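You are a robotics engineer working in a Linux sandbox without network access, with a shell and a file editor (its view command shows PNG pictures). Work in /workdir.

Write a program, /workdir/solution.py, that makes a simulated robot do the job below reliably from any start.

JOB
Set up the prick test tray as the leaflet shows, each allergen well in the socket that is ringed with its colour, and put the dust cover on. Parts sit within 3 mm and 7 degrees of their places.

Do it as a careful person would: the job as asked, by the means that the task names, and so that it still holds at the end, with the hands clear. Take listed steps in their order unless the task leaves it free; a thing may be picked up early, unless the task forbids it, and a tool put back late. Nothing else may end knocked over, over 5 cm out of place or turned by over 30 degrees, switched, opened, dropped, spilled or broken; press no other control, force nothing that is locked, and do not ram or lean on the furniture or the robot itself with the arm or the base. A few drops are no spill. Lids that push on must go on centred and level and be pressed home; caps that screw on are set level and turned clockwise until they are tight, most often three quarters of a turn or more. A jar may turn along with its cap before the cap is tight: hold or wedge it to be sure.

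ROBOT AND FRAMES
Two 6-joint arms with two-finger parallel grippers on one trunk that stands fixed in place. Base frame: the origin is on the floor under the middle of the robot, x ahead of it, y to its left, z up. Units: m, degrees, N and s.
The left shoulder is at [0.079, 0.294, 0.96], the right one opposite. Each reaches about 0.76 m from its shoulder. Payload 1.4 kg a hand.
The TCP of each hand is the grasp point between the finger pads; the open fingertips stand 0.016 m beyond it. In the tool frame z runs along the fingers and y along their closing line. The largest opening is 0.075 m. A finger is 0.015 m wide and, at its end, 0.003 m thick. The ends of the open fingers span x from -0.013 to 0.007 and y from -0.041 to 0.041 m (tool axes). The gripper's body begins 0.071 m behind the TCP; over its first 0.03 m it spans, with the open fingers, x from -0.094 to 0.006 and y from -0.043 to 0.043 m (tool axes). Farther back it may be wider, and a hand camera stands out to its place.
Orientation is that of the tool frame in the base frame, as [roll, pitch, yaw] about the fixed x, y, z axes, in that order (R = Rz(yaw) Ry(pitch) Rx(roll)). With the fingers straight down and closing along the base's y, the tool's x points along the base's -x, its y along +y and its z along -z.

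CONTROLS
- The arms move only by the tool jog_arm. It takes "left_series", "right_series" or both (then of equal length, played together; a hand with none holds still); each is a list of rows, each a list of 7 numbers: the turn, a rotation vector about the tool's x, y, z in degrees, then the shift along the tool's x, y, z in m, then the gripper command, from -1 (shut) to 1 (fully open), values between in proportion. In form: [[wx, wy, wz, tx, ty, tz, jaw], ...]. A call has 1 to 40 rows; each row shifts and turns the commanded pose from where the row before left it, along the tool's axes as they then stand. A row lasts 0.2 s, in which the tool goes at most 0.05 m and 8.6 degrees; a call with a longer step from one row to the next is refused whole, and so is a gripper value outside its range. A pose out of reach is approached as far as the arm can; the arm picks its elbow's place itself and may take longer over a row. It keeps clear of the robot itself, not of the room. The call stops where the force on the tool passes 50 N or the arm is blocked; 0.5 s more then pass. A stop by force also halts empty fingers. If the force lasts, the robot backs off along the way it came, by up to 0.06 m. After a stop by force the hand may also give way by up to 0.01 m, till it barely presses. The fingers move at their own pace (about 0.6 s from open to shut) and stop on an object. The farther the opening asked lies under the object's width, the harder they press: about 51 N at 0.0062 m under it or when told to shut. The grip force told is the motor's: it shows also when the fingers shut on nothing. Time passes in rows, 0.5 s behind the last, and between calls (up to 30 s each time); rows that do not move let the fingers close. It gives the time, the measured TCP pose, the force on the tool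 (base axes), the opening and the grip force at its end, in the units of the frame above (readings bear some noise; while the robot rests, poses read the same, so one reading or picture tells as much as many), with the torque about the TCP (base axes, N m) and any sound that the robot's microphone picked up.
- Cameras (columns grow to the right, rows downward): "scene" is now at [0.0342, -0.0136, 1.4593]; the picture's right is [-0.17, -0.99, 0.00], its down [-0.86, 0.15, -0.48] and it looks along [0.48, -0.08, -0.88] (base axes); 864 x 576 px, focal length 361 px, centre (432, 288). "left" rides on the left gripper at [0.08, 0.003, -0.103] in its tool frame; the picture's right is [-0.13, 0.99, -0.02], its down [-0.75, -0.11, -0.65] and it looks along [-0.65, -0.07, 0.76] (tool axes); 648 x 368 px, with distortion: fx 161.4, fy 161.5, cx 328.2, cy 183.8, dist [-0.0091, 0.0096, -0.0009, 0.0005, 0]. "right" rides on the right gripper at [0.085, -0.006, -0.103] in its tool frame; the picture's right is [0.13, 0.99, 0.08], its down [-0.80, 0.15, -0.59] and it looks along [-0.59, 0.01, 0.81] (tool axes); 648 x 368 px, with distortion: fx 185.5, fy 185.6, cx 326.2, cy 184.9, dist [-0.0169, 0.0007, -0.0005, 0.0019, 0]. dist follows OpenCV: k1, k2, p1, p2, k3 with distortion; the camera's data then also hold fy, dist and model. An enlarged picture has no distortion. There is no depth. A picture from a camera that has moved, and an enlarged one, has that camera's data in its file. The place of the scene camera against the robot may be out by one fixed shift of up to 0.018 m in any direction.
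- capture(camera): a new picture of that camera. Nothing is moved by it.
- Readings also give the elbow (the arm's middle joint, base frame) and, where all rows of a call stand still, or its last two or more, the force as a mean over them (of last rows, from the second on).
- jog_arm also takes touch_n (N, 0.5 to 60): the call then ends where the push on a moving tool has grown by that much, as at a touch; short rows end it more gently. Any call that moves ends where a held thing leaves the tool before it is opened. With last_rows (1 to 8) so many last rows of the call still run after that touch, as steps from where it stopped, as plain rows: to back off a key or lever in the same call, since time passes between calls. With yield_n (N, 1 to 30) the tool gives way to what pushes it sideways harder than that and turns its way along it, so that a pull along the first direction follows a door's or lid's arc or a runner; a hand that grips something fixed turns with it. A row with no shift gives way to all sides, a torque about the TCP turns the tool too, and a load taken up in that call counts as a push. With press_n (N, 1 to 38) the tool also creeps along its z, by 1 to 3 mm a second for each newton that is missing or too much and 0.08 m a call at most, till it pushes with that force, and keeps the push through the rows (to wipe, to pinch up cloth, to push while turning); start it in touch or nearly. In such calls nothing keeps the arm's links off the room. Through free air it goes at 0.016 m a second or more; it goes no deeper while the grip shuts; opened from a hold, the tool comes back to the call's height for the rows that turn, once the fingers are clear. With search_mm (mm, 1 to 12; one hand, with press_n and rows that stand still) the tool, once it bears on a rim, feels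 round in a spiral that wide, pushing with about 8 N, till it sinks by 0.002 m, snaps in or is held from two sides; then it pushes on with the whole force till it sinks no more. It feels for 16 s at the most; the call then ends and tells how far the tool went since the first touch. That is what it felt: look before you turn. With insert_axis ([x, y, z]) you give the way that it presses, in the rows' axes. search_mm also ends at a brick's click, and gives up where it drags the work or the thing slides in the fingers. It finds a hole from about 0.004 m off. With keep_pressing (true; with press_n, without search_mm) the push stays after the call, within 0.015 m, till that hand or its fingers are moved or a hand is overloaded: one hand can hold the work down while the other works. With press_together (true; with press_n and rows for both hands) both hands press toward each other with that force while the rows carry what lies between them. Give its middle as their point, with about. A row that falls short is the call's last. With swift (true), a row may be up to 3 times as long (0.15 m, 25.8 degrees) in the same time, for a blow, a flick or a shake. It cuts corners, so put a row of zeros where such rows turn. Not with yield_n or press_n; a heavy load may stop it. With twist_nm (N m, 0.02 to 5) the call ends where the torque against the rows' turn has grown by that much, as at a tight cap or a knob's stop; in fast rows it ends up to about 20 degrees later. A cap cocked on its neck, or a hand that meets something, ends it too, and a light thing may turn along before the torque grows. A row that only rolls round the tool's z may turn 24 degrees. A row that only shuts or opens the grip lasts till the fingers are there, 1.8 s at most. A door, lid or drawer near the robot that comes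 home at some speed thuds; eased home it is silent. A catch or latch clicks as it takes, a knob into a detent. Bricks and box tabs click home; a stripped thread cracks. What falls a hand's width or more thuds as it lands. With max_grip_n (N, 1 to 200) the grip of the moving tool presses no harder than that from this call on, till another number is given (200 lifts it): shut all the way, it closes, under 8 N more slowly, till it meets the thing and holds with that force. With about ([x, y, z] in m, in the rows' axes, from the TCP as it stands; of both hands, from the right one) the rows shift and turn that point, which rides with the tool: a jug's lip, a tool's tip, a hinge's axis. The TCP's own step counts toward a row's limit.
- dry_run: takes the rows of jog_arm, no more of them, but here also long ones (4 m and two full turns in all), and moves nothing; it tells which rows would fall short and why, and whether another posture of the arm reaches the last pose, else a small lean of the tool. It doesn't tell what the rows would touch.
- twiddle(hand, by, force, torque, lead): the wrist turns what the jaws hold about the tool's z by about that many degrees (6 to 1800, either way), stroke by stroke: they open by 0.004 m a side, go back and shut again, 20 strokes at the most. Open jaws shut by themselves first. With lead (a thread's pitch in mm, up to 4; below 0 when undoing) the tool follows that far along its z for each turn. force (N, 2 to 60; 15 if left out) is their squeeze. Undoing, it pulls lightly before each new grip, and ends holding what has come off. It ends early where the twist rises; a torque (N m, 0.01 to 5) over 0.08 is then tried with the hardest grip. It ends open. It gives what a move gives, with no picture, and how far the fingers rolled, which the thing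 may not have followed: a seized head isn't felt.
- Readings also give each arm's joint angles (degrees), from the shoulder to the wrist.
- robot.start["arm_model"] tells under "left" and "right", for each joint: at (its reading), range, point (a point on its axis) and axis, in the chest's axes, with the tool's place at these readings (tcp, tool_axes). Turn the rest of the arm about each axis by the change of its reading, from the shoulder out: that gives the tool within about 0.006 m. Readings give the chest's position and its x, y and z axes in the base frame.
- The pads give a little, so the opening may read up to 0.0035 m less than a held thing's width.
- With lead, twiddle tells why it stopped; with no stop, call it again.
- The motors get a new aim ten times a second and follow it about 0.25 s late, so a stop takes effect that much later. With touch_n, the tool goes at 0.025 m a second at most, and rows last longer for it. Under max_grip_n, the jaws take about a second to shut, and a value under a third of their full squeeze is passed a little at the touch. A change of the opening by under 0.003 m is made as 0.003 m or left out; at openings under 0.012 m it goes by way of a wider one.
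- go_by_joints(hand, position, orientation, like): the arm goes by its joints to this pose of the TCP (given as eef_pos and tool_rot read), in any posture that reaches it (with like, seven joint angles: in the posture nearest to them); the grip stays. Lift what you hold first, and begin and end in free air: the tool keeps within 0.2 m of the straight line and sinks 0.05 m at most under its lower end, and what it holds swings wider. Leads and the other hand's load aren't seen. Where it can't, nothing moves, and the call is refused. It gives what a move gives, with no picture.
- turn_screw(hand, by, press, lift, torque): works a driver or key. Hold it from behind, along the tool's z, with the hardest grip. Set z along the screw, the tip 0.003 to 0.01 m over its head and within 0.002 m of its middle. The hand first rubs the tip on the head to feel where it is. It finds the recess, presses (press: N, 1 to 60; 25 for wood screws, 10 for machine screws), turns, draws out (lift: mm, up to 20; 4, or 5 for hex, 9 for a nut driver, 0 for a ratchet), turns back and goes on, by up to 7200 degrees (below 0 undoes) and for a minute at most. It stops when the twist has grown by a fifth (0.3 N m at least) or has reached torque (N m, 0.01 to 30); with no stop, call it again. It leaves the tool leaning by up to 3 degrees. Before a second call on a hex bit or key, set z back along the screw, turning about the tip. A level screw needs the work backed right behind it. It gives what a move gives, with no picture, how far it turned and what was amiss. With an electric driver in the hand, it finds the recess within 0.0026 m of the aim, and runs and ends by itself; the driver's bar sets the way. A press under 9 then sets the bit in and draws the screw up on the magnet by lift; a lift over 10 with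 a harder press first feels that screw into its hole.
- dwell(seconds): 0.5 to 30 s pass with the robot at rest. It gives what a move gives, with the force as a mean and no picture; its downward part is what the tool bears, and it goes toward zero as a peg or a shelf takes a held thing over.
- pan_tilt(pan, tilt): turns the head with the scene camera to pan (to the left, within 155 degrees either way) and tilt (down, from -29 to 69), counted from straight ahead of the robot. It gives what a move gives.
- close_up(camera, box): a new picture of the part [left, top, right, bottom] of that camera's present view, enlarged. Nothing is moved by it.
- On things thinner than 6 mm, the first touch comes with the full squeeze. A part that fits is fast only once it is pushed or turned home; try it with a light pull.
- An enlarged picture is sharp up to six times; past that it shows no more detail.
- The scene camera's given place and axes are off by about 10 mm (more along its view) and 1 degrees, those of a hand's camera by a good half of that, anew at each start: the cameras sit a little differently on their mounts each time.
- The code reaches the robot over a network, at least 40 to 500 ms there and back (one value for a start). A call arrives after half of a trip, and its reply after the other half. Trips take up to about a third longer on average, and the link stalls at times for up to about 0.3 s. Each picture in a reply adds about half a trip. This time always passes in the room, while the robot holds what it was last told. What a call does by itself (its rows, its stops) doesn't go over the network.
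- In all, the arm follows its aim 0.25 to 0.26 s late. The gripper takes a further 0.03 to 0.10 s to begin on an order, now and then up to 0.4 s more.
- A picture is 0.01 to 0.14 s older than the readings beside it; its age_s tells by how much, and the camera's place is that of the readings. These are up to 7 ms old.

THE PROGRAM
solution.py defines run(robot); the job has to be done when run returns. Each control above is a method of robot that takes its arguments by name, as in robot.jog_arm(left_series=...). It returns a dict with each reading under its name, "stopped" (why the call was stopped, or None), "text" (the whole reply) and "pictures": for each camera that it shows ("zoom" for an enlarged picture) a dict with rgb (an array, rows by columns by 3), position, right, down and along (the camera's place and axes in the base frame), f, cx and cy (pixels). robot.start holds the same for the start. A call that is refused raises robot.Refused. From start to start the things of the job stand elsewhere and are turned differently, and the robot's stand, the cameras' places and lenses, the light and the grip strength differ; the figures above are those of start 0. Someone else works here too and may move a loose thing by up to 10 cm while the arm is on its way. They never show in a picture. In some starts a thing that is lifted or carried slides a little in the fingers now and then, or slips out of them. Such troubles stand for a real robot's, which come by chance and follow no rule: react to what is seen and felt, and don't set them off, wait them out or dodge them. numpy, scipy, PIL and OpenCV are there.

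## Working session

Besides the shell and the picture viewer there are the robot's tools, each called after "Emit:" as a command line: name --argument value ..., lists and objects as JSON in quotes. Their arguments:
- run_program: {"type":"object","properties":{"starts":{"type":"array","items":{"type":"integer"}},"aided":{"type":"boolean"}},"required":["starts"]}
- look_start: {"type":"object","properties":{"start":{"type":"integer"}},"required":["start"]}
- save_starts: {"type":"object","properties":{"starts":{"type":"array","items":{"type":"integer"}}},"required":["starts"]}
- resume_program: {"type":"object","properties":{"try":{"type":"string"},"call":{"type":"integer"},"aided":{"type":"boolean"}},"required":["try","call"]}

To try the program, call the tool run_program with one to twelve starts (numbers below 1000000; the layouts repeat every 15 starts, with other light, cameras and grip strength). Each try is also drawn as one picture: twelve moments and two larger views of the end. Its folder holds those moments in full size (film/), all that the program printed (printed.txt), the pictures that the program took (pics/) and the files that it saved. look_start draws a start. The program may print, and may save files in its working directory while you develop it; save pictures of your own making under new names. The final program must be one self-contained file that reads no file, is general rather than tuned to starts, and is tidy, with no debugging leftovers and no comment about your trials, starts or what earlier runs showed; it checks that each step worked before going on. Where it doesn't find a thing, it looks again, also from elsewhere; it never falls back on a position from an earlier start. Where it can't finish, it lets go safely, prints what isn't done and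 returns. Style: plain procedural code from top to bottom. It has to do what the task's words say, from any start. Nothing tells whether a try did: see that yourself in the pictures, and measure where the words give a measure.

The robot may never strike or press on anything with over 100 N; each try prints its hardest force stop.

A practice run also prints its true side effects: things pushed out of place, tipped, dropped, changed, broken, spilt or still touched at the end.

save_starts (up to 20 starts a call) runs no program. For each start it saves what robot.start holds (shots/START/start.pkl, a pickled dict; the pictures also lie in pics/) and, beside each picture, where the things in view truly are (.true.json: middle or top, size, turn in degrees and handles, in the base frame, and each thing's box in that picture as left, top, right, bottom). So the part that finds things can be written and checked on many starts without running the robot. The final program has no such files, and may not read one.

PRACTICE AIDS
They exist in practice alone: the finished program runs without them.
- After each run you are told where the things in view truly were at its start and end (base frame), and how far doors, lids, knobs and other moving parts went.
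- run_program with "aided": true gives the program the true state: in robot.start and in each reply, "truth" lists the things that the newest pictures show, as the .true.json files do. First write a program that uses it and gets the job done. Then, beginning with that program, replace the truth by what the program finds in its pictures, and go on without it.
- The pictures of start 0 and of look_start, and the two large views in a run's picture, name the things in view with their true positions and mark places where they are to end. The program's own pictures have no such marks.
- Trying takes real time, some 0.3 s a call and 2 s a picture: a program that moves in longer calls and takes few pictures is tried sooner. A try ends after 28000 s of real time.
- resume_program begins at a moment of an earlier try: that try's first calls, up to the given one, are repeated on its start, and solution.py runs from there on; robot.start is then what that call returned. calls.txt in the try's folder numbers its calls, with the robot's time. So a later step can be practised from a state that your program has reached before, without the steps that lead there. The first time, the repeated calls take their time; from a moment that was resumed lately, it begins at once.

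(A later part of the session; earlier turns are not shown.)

```bash
cd /workdir; cat src/70_plan.py src/75_sight.py src/80_handle.py src/90_run.py
```

```text
# ---------------------------------------------------------------- choosing arm, grasp and way

SOCKET_DEPTH = 16
PAD, PAD_END = np.array([0.5, 0, 7]) * MM, np.array([1.5, 0, 11.5]) * MM
# What it costs to come no nearer to anything than each of the MARGINS; the first entry is for a collision.
TIP_COSTS = np.array([np.inf, 7, 3, 1.5, 0.7, 0.2, 0, 0, 0])
HAND_COSTS = np.array([np.inf, np.inf, 14, 8, 4, 2, 0.7, 0.2, 0])
STOPOVER_COST = 5
TAKE_OPENING, PUT_OPENING = 14 * MM, 8 * MM


def grasps_of(part):
    """The ways to hold a part: the tool's pose in the part's frame, the width gripped, and a cost."""
    leans, steep = range(-30, 51, 10), [-120, -110, -100, -90, -80, -70, -60, -52, 60, 70, 80, 90, 100, 110, 120]
    ways = dict(
        well=[((0, 0, 14.5), spin(0), leans, PAD, 20, 0), ((0, 0, 10), spin(0), steep, PAD_END, 20, 1)]
        + [((0, 0, 0), spin(side, (1, 0, 0)), [0], PAD_END, 38, 2) for side in (90, -90)],
        plate=[((0, y, 15), spin(yaw), leans, PAD, 6, 0) for y in (96, -96) for yaw in (0, 180)],
        applicator=[((0, 0, 22), spin(yaw), leans, PAD, 24, 0) for yaw in (90, -90)]
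        + [((0, 0, 23.5), spin(yaw), leans, PAD, 6, 4) for yaw in (0, 180)]
        + [((0, 0, 3), spin(yaw), steep, PAD_END, 54, 5) for yaw in (90, -90)],
        cover=[((0, 0, 81), spin(yaw), leans, PAD, 44, 0) for yaw in (0, 180)]
        + [((0, 0, 81), spin(yaw), leans, PAD, 12, 4) for yaw in (90, -90)])[part["kind"]]
    return [dict(tool=shift(*np.multiply(middle, part["mm"])) @ facing @ tool_pose(0, lean) @ shift(*-pad),
                 width=width * part["mm"], cost=cost + min(abs(lean - 10), 40) ** 2 / 1200)
            for middle, facing, angles, pad, width, cost in ways for lean in angles]


def alike(part, place):
    """All the poses in which the part looks as it does at this one."""
    if part["kind"] != "well":
        return [place, place @ spin(180)]
    axis = place[:3, 2]
    level = unit(np.cross(UP, axis) if abs(axis[2]) < 0.7 else np.cross(axis, (1, 0, 0)))
    return [pose(np.c_[np.cross(level, axis), level, axis], place[:3, 3]) @ spin(a) for a in range(0, 360, 12)]


def seat_of(cell, part):
    """Where the leaflet wants the part."""
    rank = [p is part for p in cell["parts"] if p["kind"] == part["kind"]].index(True)
    spot = dict(well=(*SOCKETS[rank], 19 - SOCKET_DEPTH), plate=(0, 0, 13.3),
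                applicator=(0, SOCKETS[rank][1], 38 - SOCKET_DEPTH), cover=(0, 0, -8.8))[part["kind"]]
    return cell["tray"]["pose"] @ shift(*np.multiply(spot, part["mm"]))


def tool_costs(cell, arm, tools, gap, heights):
    """How awkward each tool pose is for the joints and for the room round the hand; infinite if impossible."""
    costs = np.full(len(tools), np.inf)
    reads = reading_for(arm, tools, 1)
    margin = np.minimum(*(joint_margin(joints_for(arm, shift(0, 0, z) @ reads)) for z in (0, 0.045)))
    able = (margin > 3) & (tools[:, 2, 2] < -0.45)
    if able.any():
        pts = hand_points(arm, gap)
        tips, rest = (swept(tools[able], pts[(pts[:, 2] > -5 * MM) == which]) for which in (True, False))
        beyond = (apply(inv(cell["mat"]["pose"]), rest[:, ::7]) / cell["mat"]["mm"])[..., 1]
        off_mat = np.maximum(np.abs(beyond).max(1) - BLOCKS["mat"][0][3] - 20, 0)
        costs[able] = (TIP_COSTS[clearance(heights, tips)] + HAND_COSTS[clearance(heights, rest)]
                       + (np.maximum(28 - margin[able], 0) / 10) ** 2 + (off_mat / 45) ** 2)
    return costs


def cheapest(cell, grasps, places, opening, heights, extra=0):
    """For each arm and grasp, the lowest cost over the part's poses, and which pose has it."""
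    costs = np.zeros((len(cell["arms"]), len(grasps), len(places)))
    for (k, arm), width in itertools.product(enumerate(cell["arms"].values()), {g["width"] for g in grasps}):
        chosen = [i for i, g in enumerate(grasps) if g["width"] == width]
        tools = np.concatenate([np.array(places) @ grasps[i]["tool"] for i in chosen])
        costs[k, chosen] = tool_costs(cell, arm, tools, width + opening, heights).reshape(len(chosen), -1) + extra
    return costs.min(2), np.array(places)[costs.argmin(2)]


def stopovers(cell, part, heights):
    """Free places where the part can be put down to be taken anew."""
    mm, mat, kind = part["mm"], cell["mat"]["pose"], part["kind"]
    if kind == "applicator":
        slots = [cell["rack"]["pose"] @ shift(x * mm, 0, 0) @ spin(90) for x in (-72, -36, 0, 36, 72)]
        others = [p["pose"] for p in known_parts(cell, part) if p["kind"] == kind]
        places = [t for t in slots if all(np.linalg.norm((t - other)[:3, 3]) > 0.02 for other in others)]
    else:
        places = []
    tilt, height, _ = RESTS[kind][-1]
    turns = [shift(0, 0, (6 if kind == "plate" else height) * mm) @ spin(yaw) @ tilt for yaw in range(0, 360, 45)]
    turns += [shift(0, 0, 19 * mm)] * (kind == "well")
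    grid = [mat @ shift(x * mm, y * mm, 0) for x in range(-135, 136, 15) for y in range(-270, 271, 15)]
    for t in turns:
        spots = np.array(grid) @ t
        pts = swept(spots, np.vstack(part["corners"]) if kind == "well" else surface_points(part))
        on_mat = (np.abs(apply(inv(mat), pts))[..., :2] < np.multiply(BLOCKS["mat"][0][2:4], mm)).all((1, 2))
        pts[..., 2] = mat[2, 3] + MARGINS[-1] + MM
        spots = spots[on_mat & (clearance(heights, pts) == len(MARGINS))]
        if len(spots):
            nearest = {np.argmin(np.linalg.norm(spots[:, :2, 3] - wish, axis=1))
                       for wish in ((0.3, 0.2), (0.42, 0.18), (0.3, 0), (0.3, -0.2))}
            places += [spots[k] for k in nearest]
    return places


def settling(part, place):
    """Poses from which the part, let go, comes to rest at this one, with a cost for each."""
    if part["kind"] != "well" or tilt_of(place) > 45:
        return alike(part, place), 0
    tips = (0, 7, -7, 13, -13)
    rims = [shift(*np.array([8 * np.sign(tip), 0, -19]) * part["mm"]) for tip in tips]
    poses = [t @ rim @ spin(tip, (0, 1, 0)) @ inv(rim) for tip, rim in zip(tips, rims) for t in alike(part, place)]
    return poses, np.repeat(np.square(tips) / 45, len(poses) // len(tips))


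def plan_move(cell, part):
    """The first move on the cheapest way to the part's seat, which may lead over stopovers; None if there is none."""
    heights, grasps = height_map(cell, known_parts(cell, part)), grasps_of(part)
    arms = list(cell["arms"].values())
    grasps += [dict(tool=inv(arm["hold"]), width=arm["width"], cost=0) for arm in arms if arm["held"]]
    grip_costs = np.array([g["cost"] for g in grasps])
    if part["pose"] is None:
        take, sources = np.full((len(arms), len(grasps)), np.inf), np.zeros((len(arms), len(grasps)))
        take[[bool(arm["held"]) for arm in arms], -1] = 0
    else:
        take, sources = cheapest(cell, grasps, alike(part, part["pose"]), TAKE_OPENING, heights)
    rests = [seat_of(cell, part)]
    puts = [cheapest(cell, grasps, alike(part, rests[0]), PUT_OPENING, heights)]
    onward = np.zeros(1)
    if (take + grip_costs + puts[0][0]).min() > take.min() + puts[0][0].min() + STOPOVER_COST:
        rests += stopovers(cell, part, heights)
        puts += [cheapest(cell, grasps, poses, PUT_OPENING, heights, extra)
                 for poses, extra in (settling(part, rest) for rest in rests[1:])]
        takes = [cheapest(cell, grasps, alike(part, rest), TAKE_OPENING, heights)[0] for rest in rests[1:]]
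        onward = np.r_[0, np.full(len(takes), np.inf)]
        for _ in range(3):
            best = np.min([put + rest for (put, _), rest in zip(puts, onward)], axis=0) + grip_costs
            onward[1:] = [(again + best).min() + STOPOVER_COST for again in takes]
    total = np.array([take + grip_costs + put + rest for (put, _), rest in zip(puts, onward)])
    stop, side, grasp = np.unravel_index(np.argmin(total), total.shape)
    if np.isinf(total.min()):
        return None
    return dict(arm=arms[side], grasp=grasps[grasp], source=sources[side, grasp],
                target=puts[stop][1][side, grasp], rest=rests[stop], final=stop == 0, cost=total.min())


# ---------------------------------------------------------------- looking from close by

def hand_blockers(cell, arm, *without):
    return hand_solids(arm, arm["gap"], true_tool(arm)) + solids_of(known_parts(cell, *without), opaque=True)


def assembly(cell):
    """The tray and what sits in it, as one shape."""
    tray = cell["tray"]
    edges, solids = [tray["edges"]], list(tray["solids"])
    for part in [p for p in cell["parts"] if p["seated"] and p["kind"] != "cover"]:
        local, rows = inv(tray["pose"]) @ part["pose"], part["edges"].copy()
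        rows[:, :12] = (rows[:, :12].reshape(-1, 3) @ local[:3, :3].T).reshape(-1, 12)
        rows[:, :3] += local[:3, 3]
        edges.append(rows)
        solids += [placed(planes, local) for planes in part["solids"]]
    return dict(tray, edges=np.vstack(edges), solids=solids)


def tray_drift(cell, view, blockers):
    """The small move from the tray's known pose to where this view shows it; none if it shows too little."""
    base = assembly(cell)
    place, score = locate([view], base, [base["pose"]], blockers, 0.008, [0.15, 0.15, 0.4, 3, 3, 1.5])
    return place @ inv(base["pose"]) if score > 0.3 else np.eye(4)


def sight_resting(cell, arm, part, place):
    """Corrects the pose of a resting part by a close-up from the hand, and gives that view."""
    view = hand_view(cell, arm, corners_of(part, place), 0.02)
    blockers = hand_blockers(cell, arm, part)
    standing = part["kind"] == "well" and tilt_of(place) < 45
    step = np.radians(SEARCH[part["kind"]][0] / 2)
    guesses = [nudged(place, np.r_[0, 0, k * step, 0, 0, 0]) for k in ([0] if standing else range(-2, 3))]
    slack = [0.5, 0.5, 0.1 if standing else 10, 8, 8, 1]
    fits = [judged(view, part, at_height(view, start, place[2, 3]), blockers, slack)
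            for start in slide(view, part, guesses, blockers, 0.02, peaks=2)[:4]]
    best = max(fits, key=lambda fit: likeness(cell, part, fit), default=None)
    if best is None or likeness(cell, part, best) < 0.3:
        part["pose"] = None
        cell["false_finds"].append(place)
        raise Mishap("it is not where it was seen")
    part["pose"] = best[0]
    return view


def shows_bore(view, part, place):
    """Whether the upper end of a well at this pose is open: then its rim and its middle differ in shade."""
    rim, middle = (sample(view["rgb"], project(view, apply(place, (spokes(24) * r + 19 * UP) * part["mm"]))).sum(1)
                   for r in (6.9, 4.4))
    return np.percentile(np.abs(np.log((rim + 10) / (middle + 10))), 60) > 0.07


def sight_hold(cell, arm, target):
    """Measures in one close-up how the part lies in the fingers and how the tray lies. Gives the tray's drift."""
    part, tool = arm["held"], true_tool(arm)
    view = hand_view(cell, arm, np.vstack([corners_of(part, t) for t in (tool @ arm["hold"], target)]), 0.02)
    blockers = hand_blockers(cell, arm, part)
    place, score = refine([view], part, tool @ arm["hold"], blockers, [1, 1.5, 1, 1, 0.7, 1], tool[:3, :3])
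    guesses = [tool @ shift(*PAD) @ spin(a, (0, 1, 0)) @ shift(*-PAD) @ arm["hold"] for a in range(-24, 25, 4)]
    slid, rival = locate([view], part, guesses, blockers, 0.012, [3, 8, 3, 4, 1.5, 4], tool[:3, :3])
    place = slid if rival > score + 0.07 else place
    arm["hold"] = inv(tool) @ place
    return tray_drift(cell, view, hand_solids(arm, arm["gap"], tool) + solids_of([dict(part, pose=place)], True))


def sight_seated(cell, arm, part, seat):
    """The pose of the part if it sits in its seat, else None."""
    view = hand_view(cell, arm, corners_of(part, seat), 0.03)
    hand = hand_solids(arm, arm["gap"], true_tool(arm))
    drift = tray_drift(cell, view, hand + solids_of([dict(part, pose=seat)], True))
    guesses = [shift(0, 0, z) @ drift @ seat for z in (0, 0.007, 0.014)]
    place, score = locate([view], part, guesses, hand_blockers(cell, arm, part), 0.008, [3, 3, 3, 1, 1, 3])
    miss = offset(drift @ seat, place)
    good = score > 0.5 and np.linalg.norm(miss[3:]) < 2.8 * MM and np.degrees(np.linalg.norm(miss[:3])) < 6
    return inv(drift) @ place if good else None


# ---------------------------------------------------------------- taking and putting

# For each kind: how high over its place the hand lines up and how far it reaches into its seat, in millimetres.
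HOVER = dict(well=42, plate=42, applicator=45, cover=68)
ENTRY = dict(well=SOCKET_DEPTH, plate=14.7, applicator=21, cover=8.8)
GRIP = dict(well=35, plate=200, applicator=35, cover=200)
RUN_UP = np.radians([0.7, 0.7, 0.7, 1.2, 1.2, 1.2])
DEAD_BAND = np.radians([0, 0.6, 0.6, 0.9, 0, 0])


def descent(arm, tool, height):
    """The commanded joint angles that take the fingers straight down to the pose, ever more slowly."""
    levels = height * np.linspace(1, 0, 3 + int(np.sqrt(abs(height) / MM))) ** 2
    return joints_for(arm, reading_for(arm, np.array([shift(0, 0, z) @ tool for z in levels]))) + arm["lag"]


def lower(cell, arm, tool):
    """Goes straight down to the pose. Gives the height by which the fingers stay short of it."""
    drive(cell, arm, link_frames(arm, descent(arm, tool, true_tool(arm)[2, 3] - tool[2, 3])[1:])[-1])
    return true_tool(arm)[2, 3] - tool[2, 3]


def lift(cell, arm, height):
    """Goes straight up; each joint is first led across the band in which friction holds it still."""
    line = joints_for(arm, np.array([shift(0, 0, z) @ arm["aim"] for z in height * np.linspace(0, 1, 7) ** 1.5]))
    drive(cell, arm, link_frames(arm, line[1:] + np.clip(line[-1] - line[0], -DEAD_BAND, DEAD_BAND))[-1])


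def approach(cell, arm, tool, height, tolerance):
    """Comes down on the pose from that height till the fingers stop within the tolerance.

    Friction holds a joint back by about the same angle whenever it comes from the same side, so each joint
    gets a run-up, and its lag on one approach is added to its command on the next."""
    for gain in (1, 0.7, 0.6, 0.5):
        line = descent(arm, tool, height)
        side = np.where(line[-1] - line[0] > -0.003, RUN_UP, -RUN_UP)
        drive(cell, arm, link_frames(arm, np.vstack([line[0] - np.outer((0, 1, 1, 0.5, 0.15), side), line]))[-1], 0.015)
        arm["lag"] = arm["lag"] + gain * (line[-1] - arm["joints"] - arm["lag"])
        if np.linalg.norm((true_tool(arm) - tool)[:3, 3] * (1, 1, 0.45)) < tolerance:
            return


def hover_over(cell, arm, tool, height):
    for other in cell["arms"].values():
        if other is not arm:
            park(cell, other)
    travel(cell, arm, shift(0, 0, height + 0.02) @ tool, height_map(cell, known_parts(cell), 0.045))
    approach(cell, arm, shift(0, 0, height) @ tool, 0.02, np.inf)


def inspect(cell, part):
    """Takes a close look at a part that lies on its side. For a well, this shows which end is the open one."""
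    place, rng = part["pose"], np.random.default_rng(len(cell["false_finds"]))
    draws = rng.uniform((-150, -15, -0.07, -0.07, 0.06), (150, 45, 0.07, 0.07, 0.13), (800, 5))
    tools = np.array([tool_pose(yaw, lean, place[:3, 3] + pos) for yaw, lean, *pos in draws])
    heights, others, options = height_map(cell, known_parts(cell), 0.045), solids_of(known_parts(cell, part)), []
    for arm in cell["arms"].values():
        good = tools[sees(arm, tools, corners_of(part))]
        for tool, cost in zip(good, tool_costs(cell, arm, good, arm["gap"], heights)):
            away = (tool @ arm["eye"] - place)[:3, 3]
            unseen = hidden(place[:3, 3] + away, corners_of(part), others, -MM).mean()
            options.append((cost + 20 * (unseen + np.linalg.norm(away)) - 8 * abs(unit(away) @ place[:3, 2]), arm, tool))
    cost, arm, tool = min(options, key=lambda option: option[0])
    if np.isinf(cost):
        raise RuntimeError(f"the {name_of(part)} is out of reach")
    hover_over(cell, arm, tool, 0)
    view = sight_resting(cell, arm, part, place)
    if part["kind"] == "well":
        ends = sorted([part["pose"], part["pose"] @ END_OVER_END], key=lambda t: (inv(t) @ view["eye"])[2, 3])
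        part["pose"] = ends[int(shows_bore(view, part, ends[1]))]
    part["doubtful"] = False


def take(cell, part, move):
    """Looks at the part from close by and picks it up."""
    arm, grasp, hover = move["arm"], move["grasp"], HOVER[part["kind"]] * MM
    set_gap(cell, arm, grasp["width"] + TAKE_OPENING)
    hover_over(cell, arm, move["source"] @ grasp["tool"], 0.04)
    sight_resting(cell, arm, part, move["source"])
    if np.linalg.norm((part["pose"] - move["source"])[:3, 3]) > 8 * MM:
        raise Mishap("it has moved")
    approach(cell, arm, part["pose"] @ grasp["tool"], 0.035, 1.5 * MM)
    hold = inv(true_tool(arm)) @ part["pose"]
    hold[1, 3] = inv(grasp["tool"])[1, 3]
    set_gap(cell, arm, 0, max_grip_n=GRIP[part["kind"]])
    if not -3.5 * MM < arm["gap"] - grasp["width"] < 2 * MM:
        set_gap(cell, arm, grasp["width"] + TAKE_OPENING)
        raise Mishap("the fingers did not close on it")
    arm.update(held=part, hold=hold, width=grasp["width"])
    part["pose"] = None
    lift(cell, arm, min(hover, 0.04))


def feel_for_seat(cell, arm):
    down = -true_tool(arm)[2, :3]
    drive(cell, arm, [arm["aim"]] * 5, press_n=8, search_mm=4, insert_axis=down.tolist())


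def insert(cell, arm, seat, drift):
    """Lines the held part up just over its seat, lowers it, and checks that it went in."""
    part = arm["held"]
    hover, entry = HOVER[part["kind"]] * MM, ENTRY[part["kind"]] * part["mm"]
    for tolerance in np.linspace(1.0, 2.0, 8) * MM:
        over = shift(0, 0, entry + 4 * MM) @ drift @ seat @ inv(arm["hold"])
        approach(cell, arm, over, hover - entry - 4 * MM, 1.1 * MM)
        drift = sight_hold(cell, arm, seat)
        miss = corners_of(part, true_tool(arm) @ arm["hold"]) - corners_of(part, drift @ seat)
        if np.linalg.norm(miss[:, :2], axis=1).max() > tolerance * 1.3:
            continue
        tool = drift @ seat @ inv(arm["hold"])
        if lower(cell, arm, shift(0, 0, entry - 8 * MM) @ tool) > 4 * MM and part["kind"] in ("well", "cover"):
            feel_for_seat(cell, arm)
        else:
            lower(cell, arm, shift(0, 0, -2 * MM) @ tool)
        seen = sight_hold(cell, arm, seat)
        miss = corners_of(part, true_tool(arm) @ arm["hold"]) - corners_of(part, seen @ seat)
        if miss[:, 2].max() < entry / 2:
            return
        lift(cell, arm, entry + 0.01)
    raise Mishap("it did not go into its seat")


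def put(cell, part, move):
    """Carries the held part to its seat or to a stopover, lets it go and checks how it sits."""
    arm, target, hover = move["arm"], move["target"], HOVER[part["kind"]] * MM
    hover_over(cell, arm, target @ inv(arm["hold"]), hover)
    drift = sight_hold(cell, arm, target)
    slip = offset(move["grasp"]["tool"], inv(arm["hold"]))
    if np.linalg.norm(slip[3:]) > 6 * MM or np.degrees(np.linalg.norm(slip[:3])) > 8:
        raise Mishap("it slid in the fingers")
    if move["final"]:
        insert(cell, arm, target, drift)
    else:
        lower(cell, arm, shift(0, 0, -MM) @ target @ inv(arm["hold"]))
    arm["held"] = None
    set_gap(cell, arm, arm["width"] + PUT_OPENING)
    lift(cell, arm, 0.04)
    part["pose"] = sight_seated(cell, arm, part, target) if move["final"] else move["rest"]
    part["seated"] = move["final"] and part["pose"] is not None


# ---------------------------------------------------------------- the job

def name_of(part):
    return f"{part['colour']} well" if part["kind"] == "well" else part["kind"]


def seat_part(cell, part):
    for _ in range(8):
        holding = any(arm["held"] for arm in cell["arms"].values())
        if part["pose"] is None and not holding:
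            survey(cell)
            if part["pose"] is None:
                break
        try:
            if part["doubtful"]:
                inspect(cell, part)
            move = plan_move(cell, part)
            if not holding:
                take(cell, part, move)
            put(cell, part, move)
        except Mishap as mishap:
            print(f"{name_of(part)}: {mishap}")
            for arm in cell["arms"].values():
                if not arm["parked"]:
                    lift(cell, arm, 0.04)
        if part["seated"]:
            return
    raise RuntimeError(f"the {name_of(part)} could not be seated")


def run(robot):
    cell = dict(robot=robot, lenses=robot.start["pictures"], parts=[], obstacles=[], false_finds=[], leaflet=180,
                arms={side: make_arm(robot.start, side) for side in SIDES})
    for arm in cell["arms"].values():
        park(cell, arm)
    find_tray(cell)
    calibrate(cell)
    cell["parts"] = [make_part("well", cell["scale"], None, colour) for colour in cell["tray"]["colour"]]
    cell["parts"] += [make_part(kind, cell["scale"], None) for kind in ["plate"] + ["applicator"] * 5 + ["cover"]]
    survey(cell)
    cell["obstacles"].append(make_part("spacers", cell["scale"], cell["parts"][10]["pose"]))
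    for part in cell["parts"]:
        seat_part(cell, part)
    for arm in cell["arms"].values():
        park(cell, arm)
```

```bash
cd /workdir; cat dev/hooks.py dev/rp.py dev/show.py dev/mock.py dev/ed.py dev/build.sh; ls runs/016_start2 runs/016_start2/film
```

```text
# ======== development hooks
import pickle, time, traceback, copy
_L = dict(calls=[], snaps=[], lines=[], n=0)
np.set_printoptions(precision=1, suppress=True, linewidth=220)
def _note(*a):
    _L['lines'].append('%4d ' % _L['n'] + ' '.join(('%.2f' % x) if isinstance(x, (float, np.floating)) else str(x) for x in a))
def _strip(r):
    r = dict(r); r['pictures'] = {k: {a: b for a, b in p.items() if a != 'rgb'} for k, p in (r.get('pictures') or {}).items()}
    return r
class _Proxy:
    def __init__(s, robot): s._r = robot; s.start = robot.start; s.Refused = robot.Refused
    def __getattr__(s, name):
        def f(**k):
            _L['n'] += 1
            try: r = getattr(s._r, name)(**k)
            except s.Refused as e:
                _L['calls'].append((name, k, None)); _note('REFUSED', name, str(e)[:200]); raise
            _L['calls'].append((name, k, _strip(r)))
            if r.get('stopped'): _note('STOP', str(r['stopped'])[:150])
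            for ln in r['text'].split('\n'):
                if any(w in ln.lower() for w in ('sound', 'thud', 'click')): _note('SOUND', ln[:150])
            return r
        return f
def _o(a, b):
    d = offset(a, b); return np.r_[d[3:] * 1000, np.degrees(d[:3])]
def _tp(T):
    y = T[:3, 1]; psi = heading(y) - 90; f = spin(psi)[:3, 0]
    return '%d/%d' % (wrapped(psi), round(np.degrees(np.arctan2(T[:3, 2] @ f, -T[2, 2]))))
def _nm(p): return (p['colour'] if p['kind'] == 'well' else p['kind'])
def _wrap(name, before=None, after=None, snap=False):
    if name not in globals(): return
    f = globals()[name]
    def g(*a, **k):
        if snap and not _L.get('replay'):
            c = a[0]; keep = c.pop('robot'), c.pop('lenses')
            b = [dict(x, heights=None) if isinstance(x, dict) and 'heights' in x else x for x in a]
            _L['snaps'].append((_L['n'], name, __import__('zlib').compress(pickle.dumps((b, k)), 1))); c['robot'], c['lenses'] = keep
        ctx = before(*a, **k) if before else None
        t = time.process_time(); r = f(*a, **k); _L['dt'] = time.process_time() - t
        if after:
            try: after(r, ctx, *a, **k)
            except Exception as e: _note('hook', name, repr(e))
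        return r
    globals()[name] = g
_S = []
def _F(arm):
    for n, k, r in _L['calls'][::-1]:
        if r and arm['side'] + '_force' in r: return np.array(r[arm['side'] + '_force'])
def _sc():
    d = {}
    for k, s in _S: d[k] = max(d.get(k, 0), s)
    return ' '.join('%s=%.2f' % (k[:4], s) for k, s in d.items())
_wrap('refine', after=lambda r, c, views, part, *a, **k: _S.append((part['kind'], r[1])))
_clear = lambda *a, **k: _S.clear()
_wrap('calibrate', after=lambda r, c, cell: _note('cal scale', cell['scale'], cell['tray']['pose'][:3, 3] * 1000, list(cell['tray']['colour']) == list(WELL_COLOURS), [(a['mount'] - a['eye'])[:3, 3] * 1000 for a in cell['arms'].values()]))
_wrap('survey', snap=True, before=lambda cell, *a, **k: [p['pose'] for p in cell['parts']], after=lambda r, c, cell, *a, **k: _note('survey', _L['dt'], [(_nm(p)[:4], None if p['pose'] is None else str((p['pose'][:3, 3] * 1000).round()) + 't%d' % round(tilt_of(p['pose']))) for p, o in zip(cell['parts'], c) if p['pose'] is not o or o is None]))
_wrap('plan_move', snap=True, after=lambda m, c, cell, p, *a, **k: _note('==', _nm(p), 'NOPLAN' if m is None else '%s cost %.1f %s>%s w%d %s' % (m['arm']['side'], m['cost'], _tp(m['source'] @ m['grasp']['tool']), _tp(m['target'] @ m['grasp']['tool']), m['grasp']['width'] * 1000, '' if m['final'] else 'stopover t%d' % round(tilt_of(m['target']))), _L['dt']))
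_wrap('approach', before=lambda *a, **k: _L['n'], after=lambda r, n, cell, arm, tool, *a, **k: _note('  approach x%d' % (_L['n'] - n), _o(tool, true_tool(arm)), 'F', _F(arm)))
_wrap('lower', after=lambda r, n, cell, arm, tool, *a, **k: _note('  lower', _o(tool, true_tool(arm)), 'F', _F(arm)))
_wrap('lift', before=lambda cell, arm, *a, **k: true_tool(arm), after=lambda r, t, cell, arm, *a, **k: _note('  lift', _o(t, true_tool(arm)), 'gap', arm['gap'] * 1000))
_wrap('set_gap', after=lambda r, n, cell, arm, gap, **k: gap == 0 and _note('  grip', arm['gap'] * 1000, 'F', _F(arm)))
_wrap('sight_resting', snap=True, before=_clear, after=lambda r, c, cell, arm, part, place, *a: _note('  resting', _sc(), _o(place, part['pose'])))
_wrap('shows_bore', after=lambda r, c, *a: _note('  bore', r))
_wrap('sight_hold', snap=True, before=lambda cell, arm, *a: (_S.clear(), arm['hold'])[1], after=lambda r, h, cell, arm, target, *a: _note('  hold', _sc(), 'dhold', _o(h, arm['hold']), 'drift', None if r is None else _o(target, r @ target), 'miss', _o((np.eye(4) if r is None else r) @ target, true_tool(arm) @ arm['hold'])))
_wrap('sight_seated', snap=True, before=_clear, after=lambda r, c, cell, arm, part, target, *a: _note('  seated', _sc(), None if r is None else _o(target, r)))
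_wrap('feel_for_seat', before=lambda cell, arm, *a: (true_tool(arm), [r['clock'] for n, k, r in _L['calls'] if r and 'clock' in r][-1]), after=lambda r, c, cell, arm, *a: _note('  FEEL', _o(c[0], true_tool(arm)), _F(arm), 't', _L['calls'][-1][2]['clock'] - c[1], [l for l in _L['calls'][-1][2]['text'].split('\n') if not l.startswith(('left', 'right', 'chest', 'head', 'clock'))]))
_print = print
def print(*a): _note('PRINT', *a)
_wrap('inspect', snap=True); _wrap('take', snap=True); _wrap('put', snap=True)
_run = run
def run(robot):
    t = time.time()
    try: _run(_Proxy(robot))
    except Exception: _note(traceback.format_exc()); _print(traceback.format_exc()[-200:])
    open('log.txt', 'w').write('\n'.join(_L['lines']) + '\n')
    pickle.dump(dict(_L, start=_strip(robot.start)), open('log.pkl', 'wb'))
    _print([l[11:60] for l in _L['lines'] if 'PRINT' in l][:8], 'calls', _L['n'], 'real', round(time.time() - t), 'cpu', round(time.process_time()))
"""replay helpers: R=Run('013_start3'); R.call(i) re-executes snapshot at call count i with recorded replies"""
import lib,zlib,os
from lib import *
class Refused(Exception): pass
class Run:
    def __init__(s,name):
        s.d='/workdir/runs/'+name;s.L=pickle.load(open(s.d+'/log.pkl','rb'));s.calls=s.L['calls'];s.Refused=Refused
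        s.lenses={k:dict(p,rgb=s.rgb('000_'+k)) for k,p in s.L['start']['pictures'].items()}
        F=sorted([os.path.basename(f)[:-4] for f in glob.glob(s.d+'/pics/*.png') if not os.path.basename(f).startswith('000')],key=lambda f:int(f.split('_')[0]))
        N=[i+1 for i,(_,_,r) in enumerate(s.calls) if r for c in r['pictures']];assert len(N)==len(F),(len(N),len(F));s.file=dict(zip(N,F))
    def rgb(s,n): return cv2.imread(s.d+'/pics/'+n+'.png')[...,::-1].copy()
    def __getattr__(s,name):
        if name.startswith('__'): raise AttributeError
        def f(**k):
            while s.calls[s.n][0]!=name: s.n+=1
            r=dict(s.calls[s.n][2]);s.n+=1
            r['pictures']={c:dict(p,rgb=s.rgb(s.file[s.n])) for c,p in r['pictures'].items()};return r
        return f
    def snaps(s,name): return [n for n,f,_ in s.L['snaps'] if f==name]
    def args(s,n,name):
        a,k=pickle.loads(zlib.decompress([b for m,f,b in s.L['snaps'] if f==name and m<=n][-1]));s.n=[m for m,f,b in s.L['snaps'] if f==name and m<=n][-1]
        a[0].update(robot=s,lenses=s.lenses)
        c=a[0]
        for p in c['parts']+[c['tray'],c['rack']]:
            q=make_part(p['kind'],c['scale'],None,p['colour']);p.update({k:q[k] for k in q if k not in('pose','seated')})
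        return a
V=[]
_hv=lib.hand_view
def hv(*a,**k):
    v=_hv(*a,**k);V.append(v);return v
lib.hand_view=hv
def mm(a,b):
    d=offset(a,b);return np.r_[d[3:]*1000,np.degrees(d[:3])].round(1)
def label(im,t):
    cv2.putText(im,str(t),(4,22),0,.7,(0,0,0),4);cv2.putText(im,str(t),(4,22),0,.7,(0,255,255),1);return im
# show.py run n1 n2 ... : overlay for sight_* whose picture is call n
from rp import *
R=Run(sys.argv[1]);ims=[]
for n in map(int,sys.argv[2:]):
    name=[f for m,f,_ in R.L['snaps'] if m<n and f.startswith('sight')][-1];a=R.args(n-1,name);cell,arm=a[:2];V.clear();r=getattr(lib,name)(*a);v=V[0]
    T=true_tool(arm)
    if name=='sight_hold': ps=[dict(arm['held'],pose=T@arm['hold'])]+([] if r is None else [dict(assembly(cell),pose=r@cell['tray']['pose'])])
    else: ps=[dict(a[2],pose=a[3] if r is None else r)]
    im=overlay(v,ps,1)
    for sg in(1,-1):
        P=np.array([(f[k],sg*arm['gap']*500,f[0]) for k,F in((1,FINGER[::-1]),(2,FINGER)) for f in F])*MM
        cv2.polylines(im,[project(v,apply(T,P)).astype(np.int32)],False,(0,255,0),1)
    ims.append(label(im,n))
sheet(ims,'/tmp/a.png',2 if len(ims)<7 else 3,648 if len(ims)<7 else 520)
"""smoke test: mock.py RUN ; replays the recorded calibration+survey, then ideal arm with faked sight results"""
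import sys,os,numpy as np
from rp import Run
R=Run(sys.argv[1]);os.makedirs('/tmp/mock',exist_ok=True);os.chdir('/tmp/mock')
G={};exec(compile(open('/workdir/solution.py').read(),'/workdir/solution.py','exec'),G);globals().update({k:v for k,v in G.items() if k in('pose','turn','tool_pose','Rotation','true_tool','inv')})
END=R.snaps('survey')[0]+6;rng=np.random.default_rng(int(sys.argv[2]) if len(sys.argv)>2 else 0);P=float(sys.argv[3]) if len(sys.argv)>3 else 0
class M:
    Refused=R.Refused;start=dict(R.L['start'],pictures=R.lenses);T={};gap=dict(left=.075,right=.075);w=0;n=0
    def rep(s):
        r=dict(stopped=None,text='',pictures={},clock=0)
        for k in('left','right'):
            T=s.T.get(k,np.eye(4));r.update({k+'_eef_pos':T[:3,3],k+'_tool_rot':Rotation.from_matrix(T[:3,:3]).as_euler('xyz',True),k+'_finger_gap':s.gap[k],k+'_force':[0,0,0]})
        return r
    def __getattr__(s,name):
        def f(**k):
            s.n+=1
            if name=='go_by_joints': s.T[k['hand']]=tool_pose(0,0,k['position'])
            if name=='jog_arm':
                key=[x for x in k if x.endswith('series')][0];h=key[:-7];assert 1<=len(k[key])<=40
                for row in k[key]:
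                    assert np.isfinite(row).all() and np.linalg.norm(row[:3])<8.6 and np.linalg.norm(row[3:6])<.05;s.T[h]=s.T[h]@pose(turn(np.radians(row[:3])),row[3:6])
                if rng.random()<P/5: s.w=0
                s.gap[h]=(row[6]+1)*.0375 if row[6]>-1 else s.w
            if s.n<=END and R.calls[s.n-1][0]==name: R.n=s.n-1;return getattr(R,name)(**k)
            if name=='close_up':
                s.k=getattr(M,'k',-1)+1;M.k=s.k;R.n=END-6+s.k%6 if k['camera']=='scene' else [i for i,c in enumerate(R.calls) if c[1].get('camera')==k['camera']][0];return R.close_up()
            return s.rep()
        return f
m=M()
def over(name,fn):
    f=G[name];G[name]=lambda *a,**k:fn(f,*a,**k)
def hold(f,cell,arm,*a,**k):
    h=arm['hold'];f(cell,arm,*a,**k);arm['hold']=h if rng.random()>P else G['spin'](10,(0,1,0))@h;return np.eye(4)
def tk(f,cell,part,move): m.w=move['grasp']['width']-.0008;return f(cell,part,move)
def rest(f,c,a,p,t,*r):
    if rng.random()<P: return f(c,a,p,t,*r)
    p['pose']=t;return G['hand_view'](c,a,G['corners_of'](p),.02)
over('sight_resting',rest);over('sight_seated',lambda f,c,a,p,t:(f(c,a,p,t),t if rng.random()>P else None)[1]);over('sight_hold',hold);over('take',tk)
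G['run'](m);print(''.join(l for l in open('log.txt') if '==' in l or 'Error' in l).replace('\n',' |').replace('  ',' ')[:1500])
def sub(p,*pairs):
    p='/workdir/'+(p if '/' in p else 'src/'+p);s=open(p).read()
    for a,b in zip(pairs[::2],pairs[1::2]):
        assert s.count(a)==1,(p,a,s.count(a));s=s.replace(a,b)
    open(p,'w').write(s)
def setdef(p,name,text):
    import re
    p='/workdir/src/'+p;s=open(p).read();m=re.search(r'^def %s\(.*?(?=\n\n\n|\n*\Z)'%name,s,re.S|re.M);assert m,name
    s=s[:m.start()]+text.strip('\n')+s[m.end():];open(p,'w').write(re.sub(r'\n{4,}','\n\n\n',s))
cd /workdir; if [ "$1" = final ]; then cat src/*.py > solution.py; else cat src/*.py dev/hooks.py "$@" > solution.py; fi; python3 -m py_compile solution.py && wc -l solution.py
runs/016_start2:
calls.txt
film
film.png
log.pkl
log.txt
pics
printed.txt
solution.py

runs/016_start2/film:
00_0s.png
01_39s.png
02_79s.png
03_142s.png
04_203s.png
05_287s.png
06_357s.png
07_498s.png
08_689s.png
09_852s.png
10_998s.png
11_1160s.png
```

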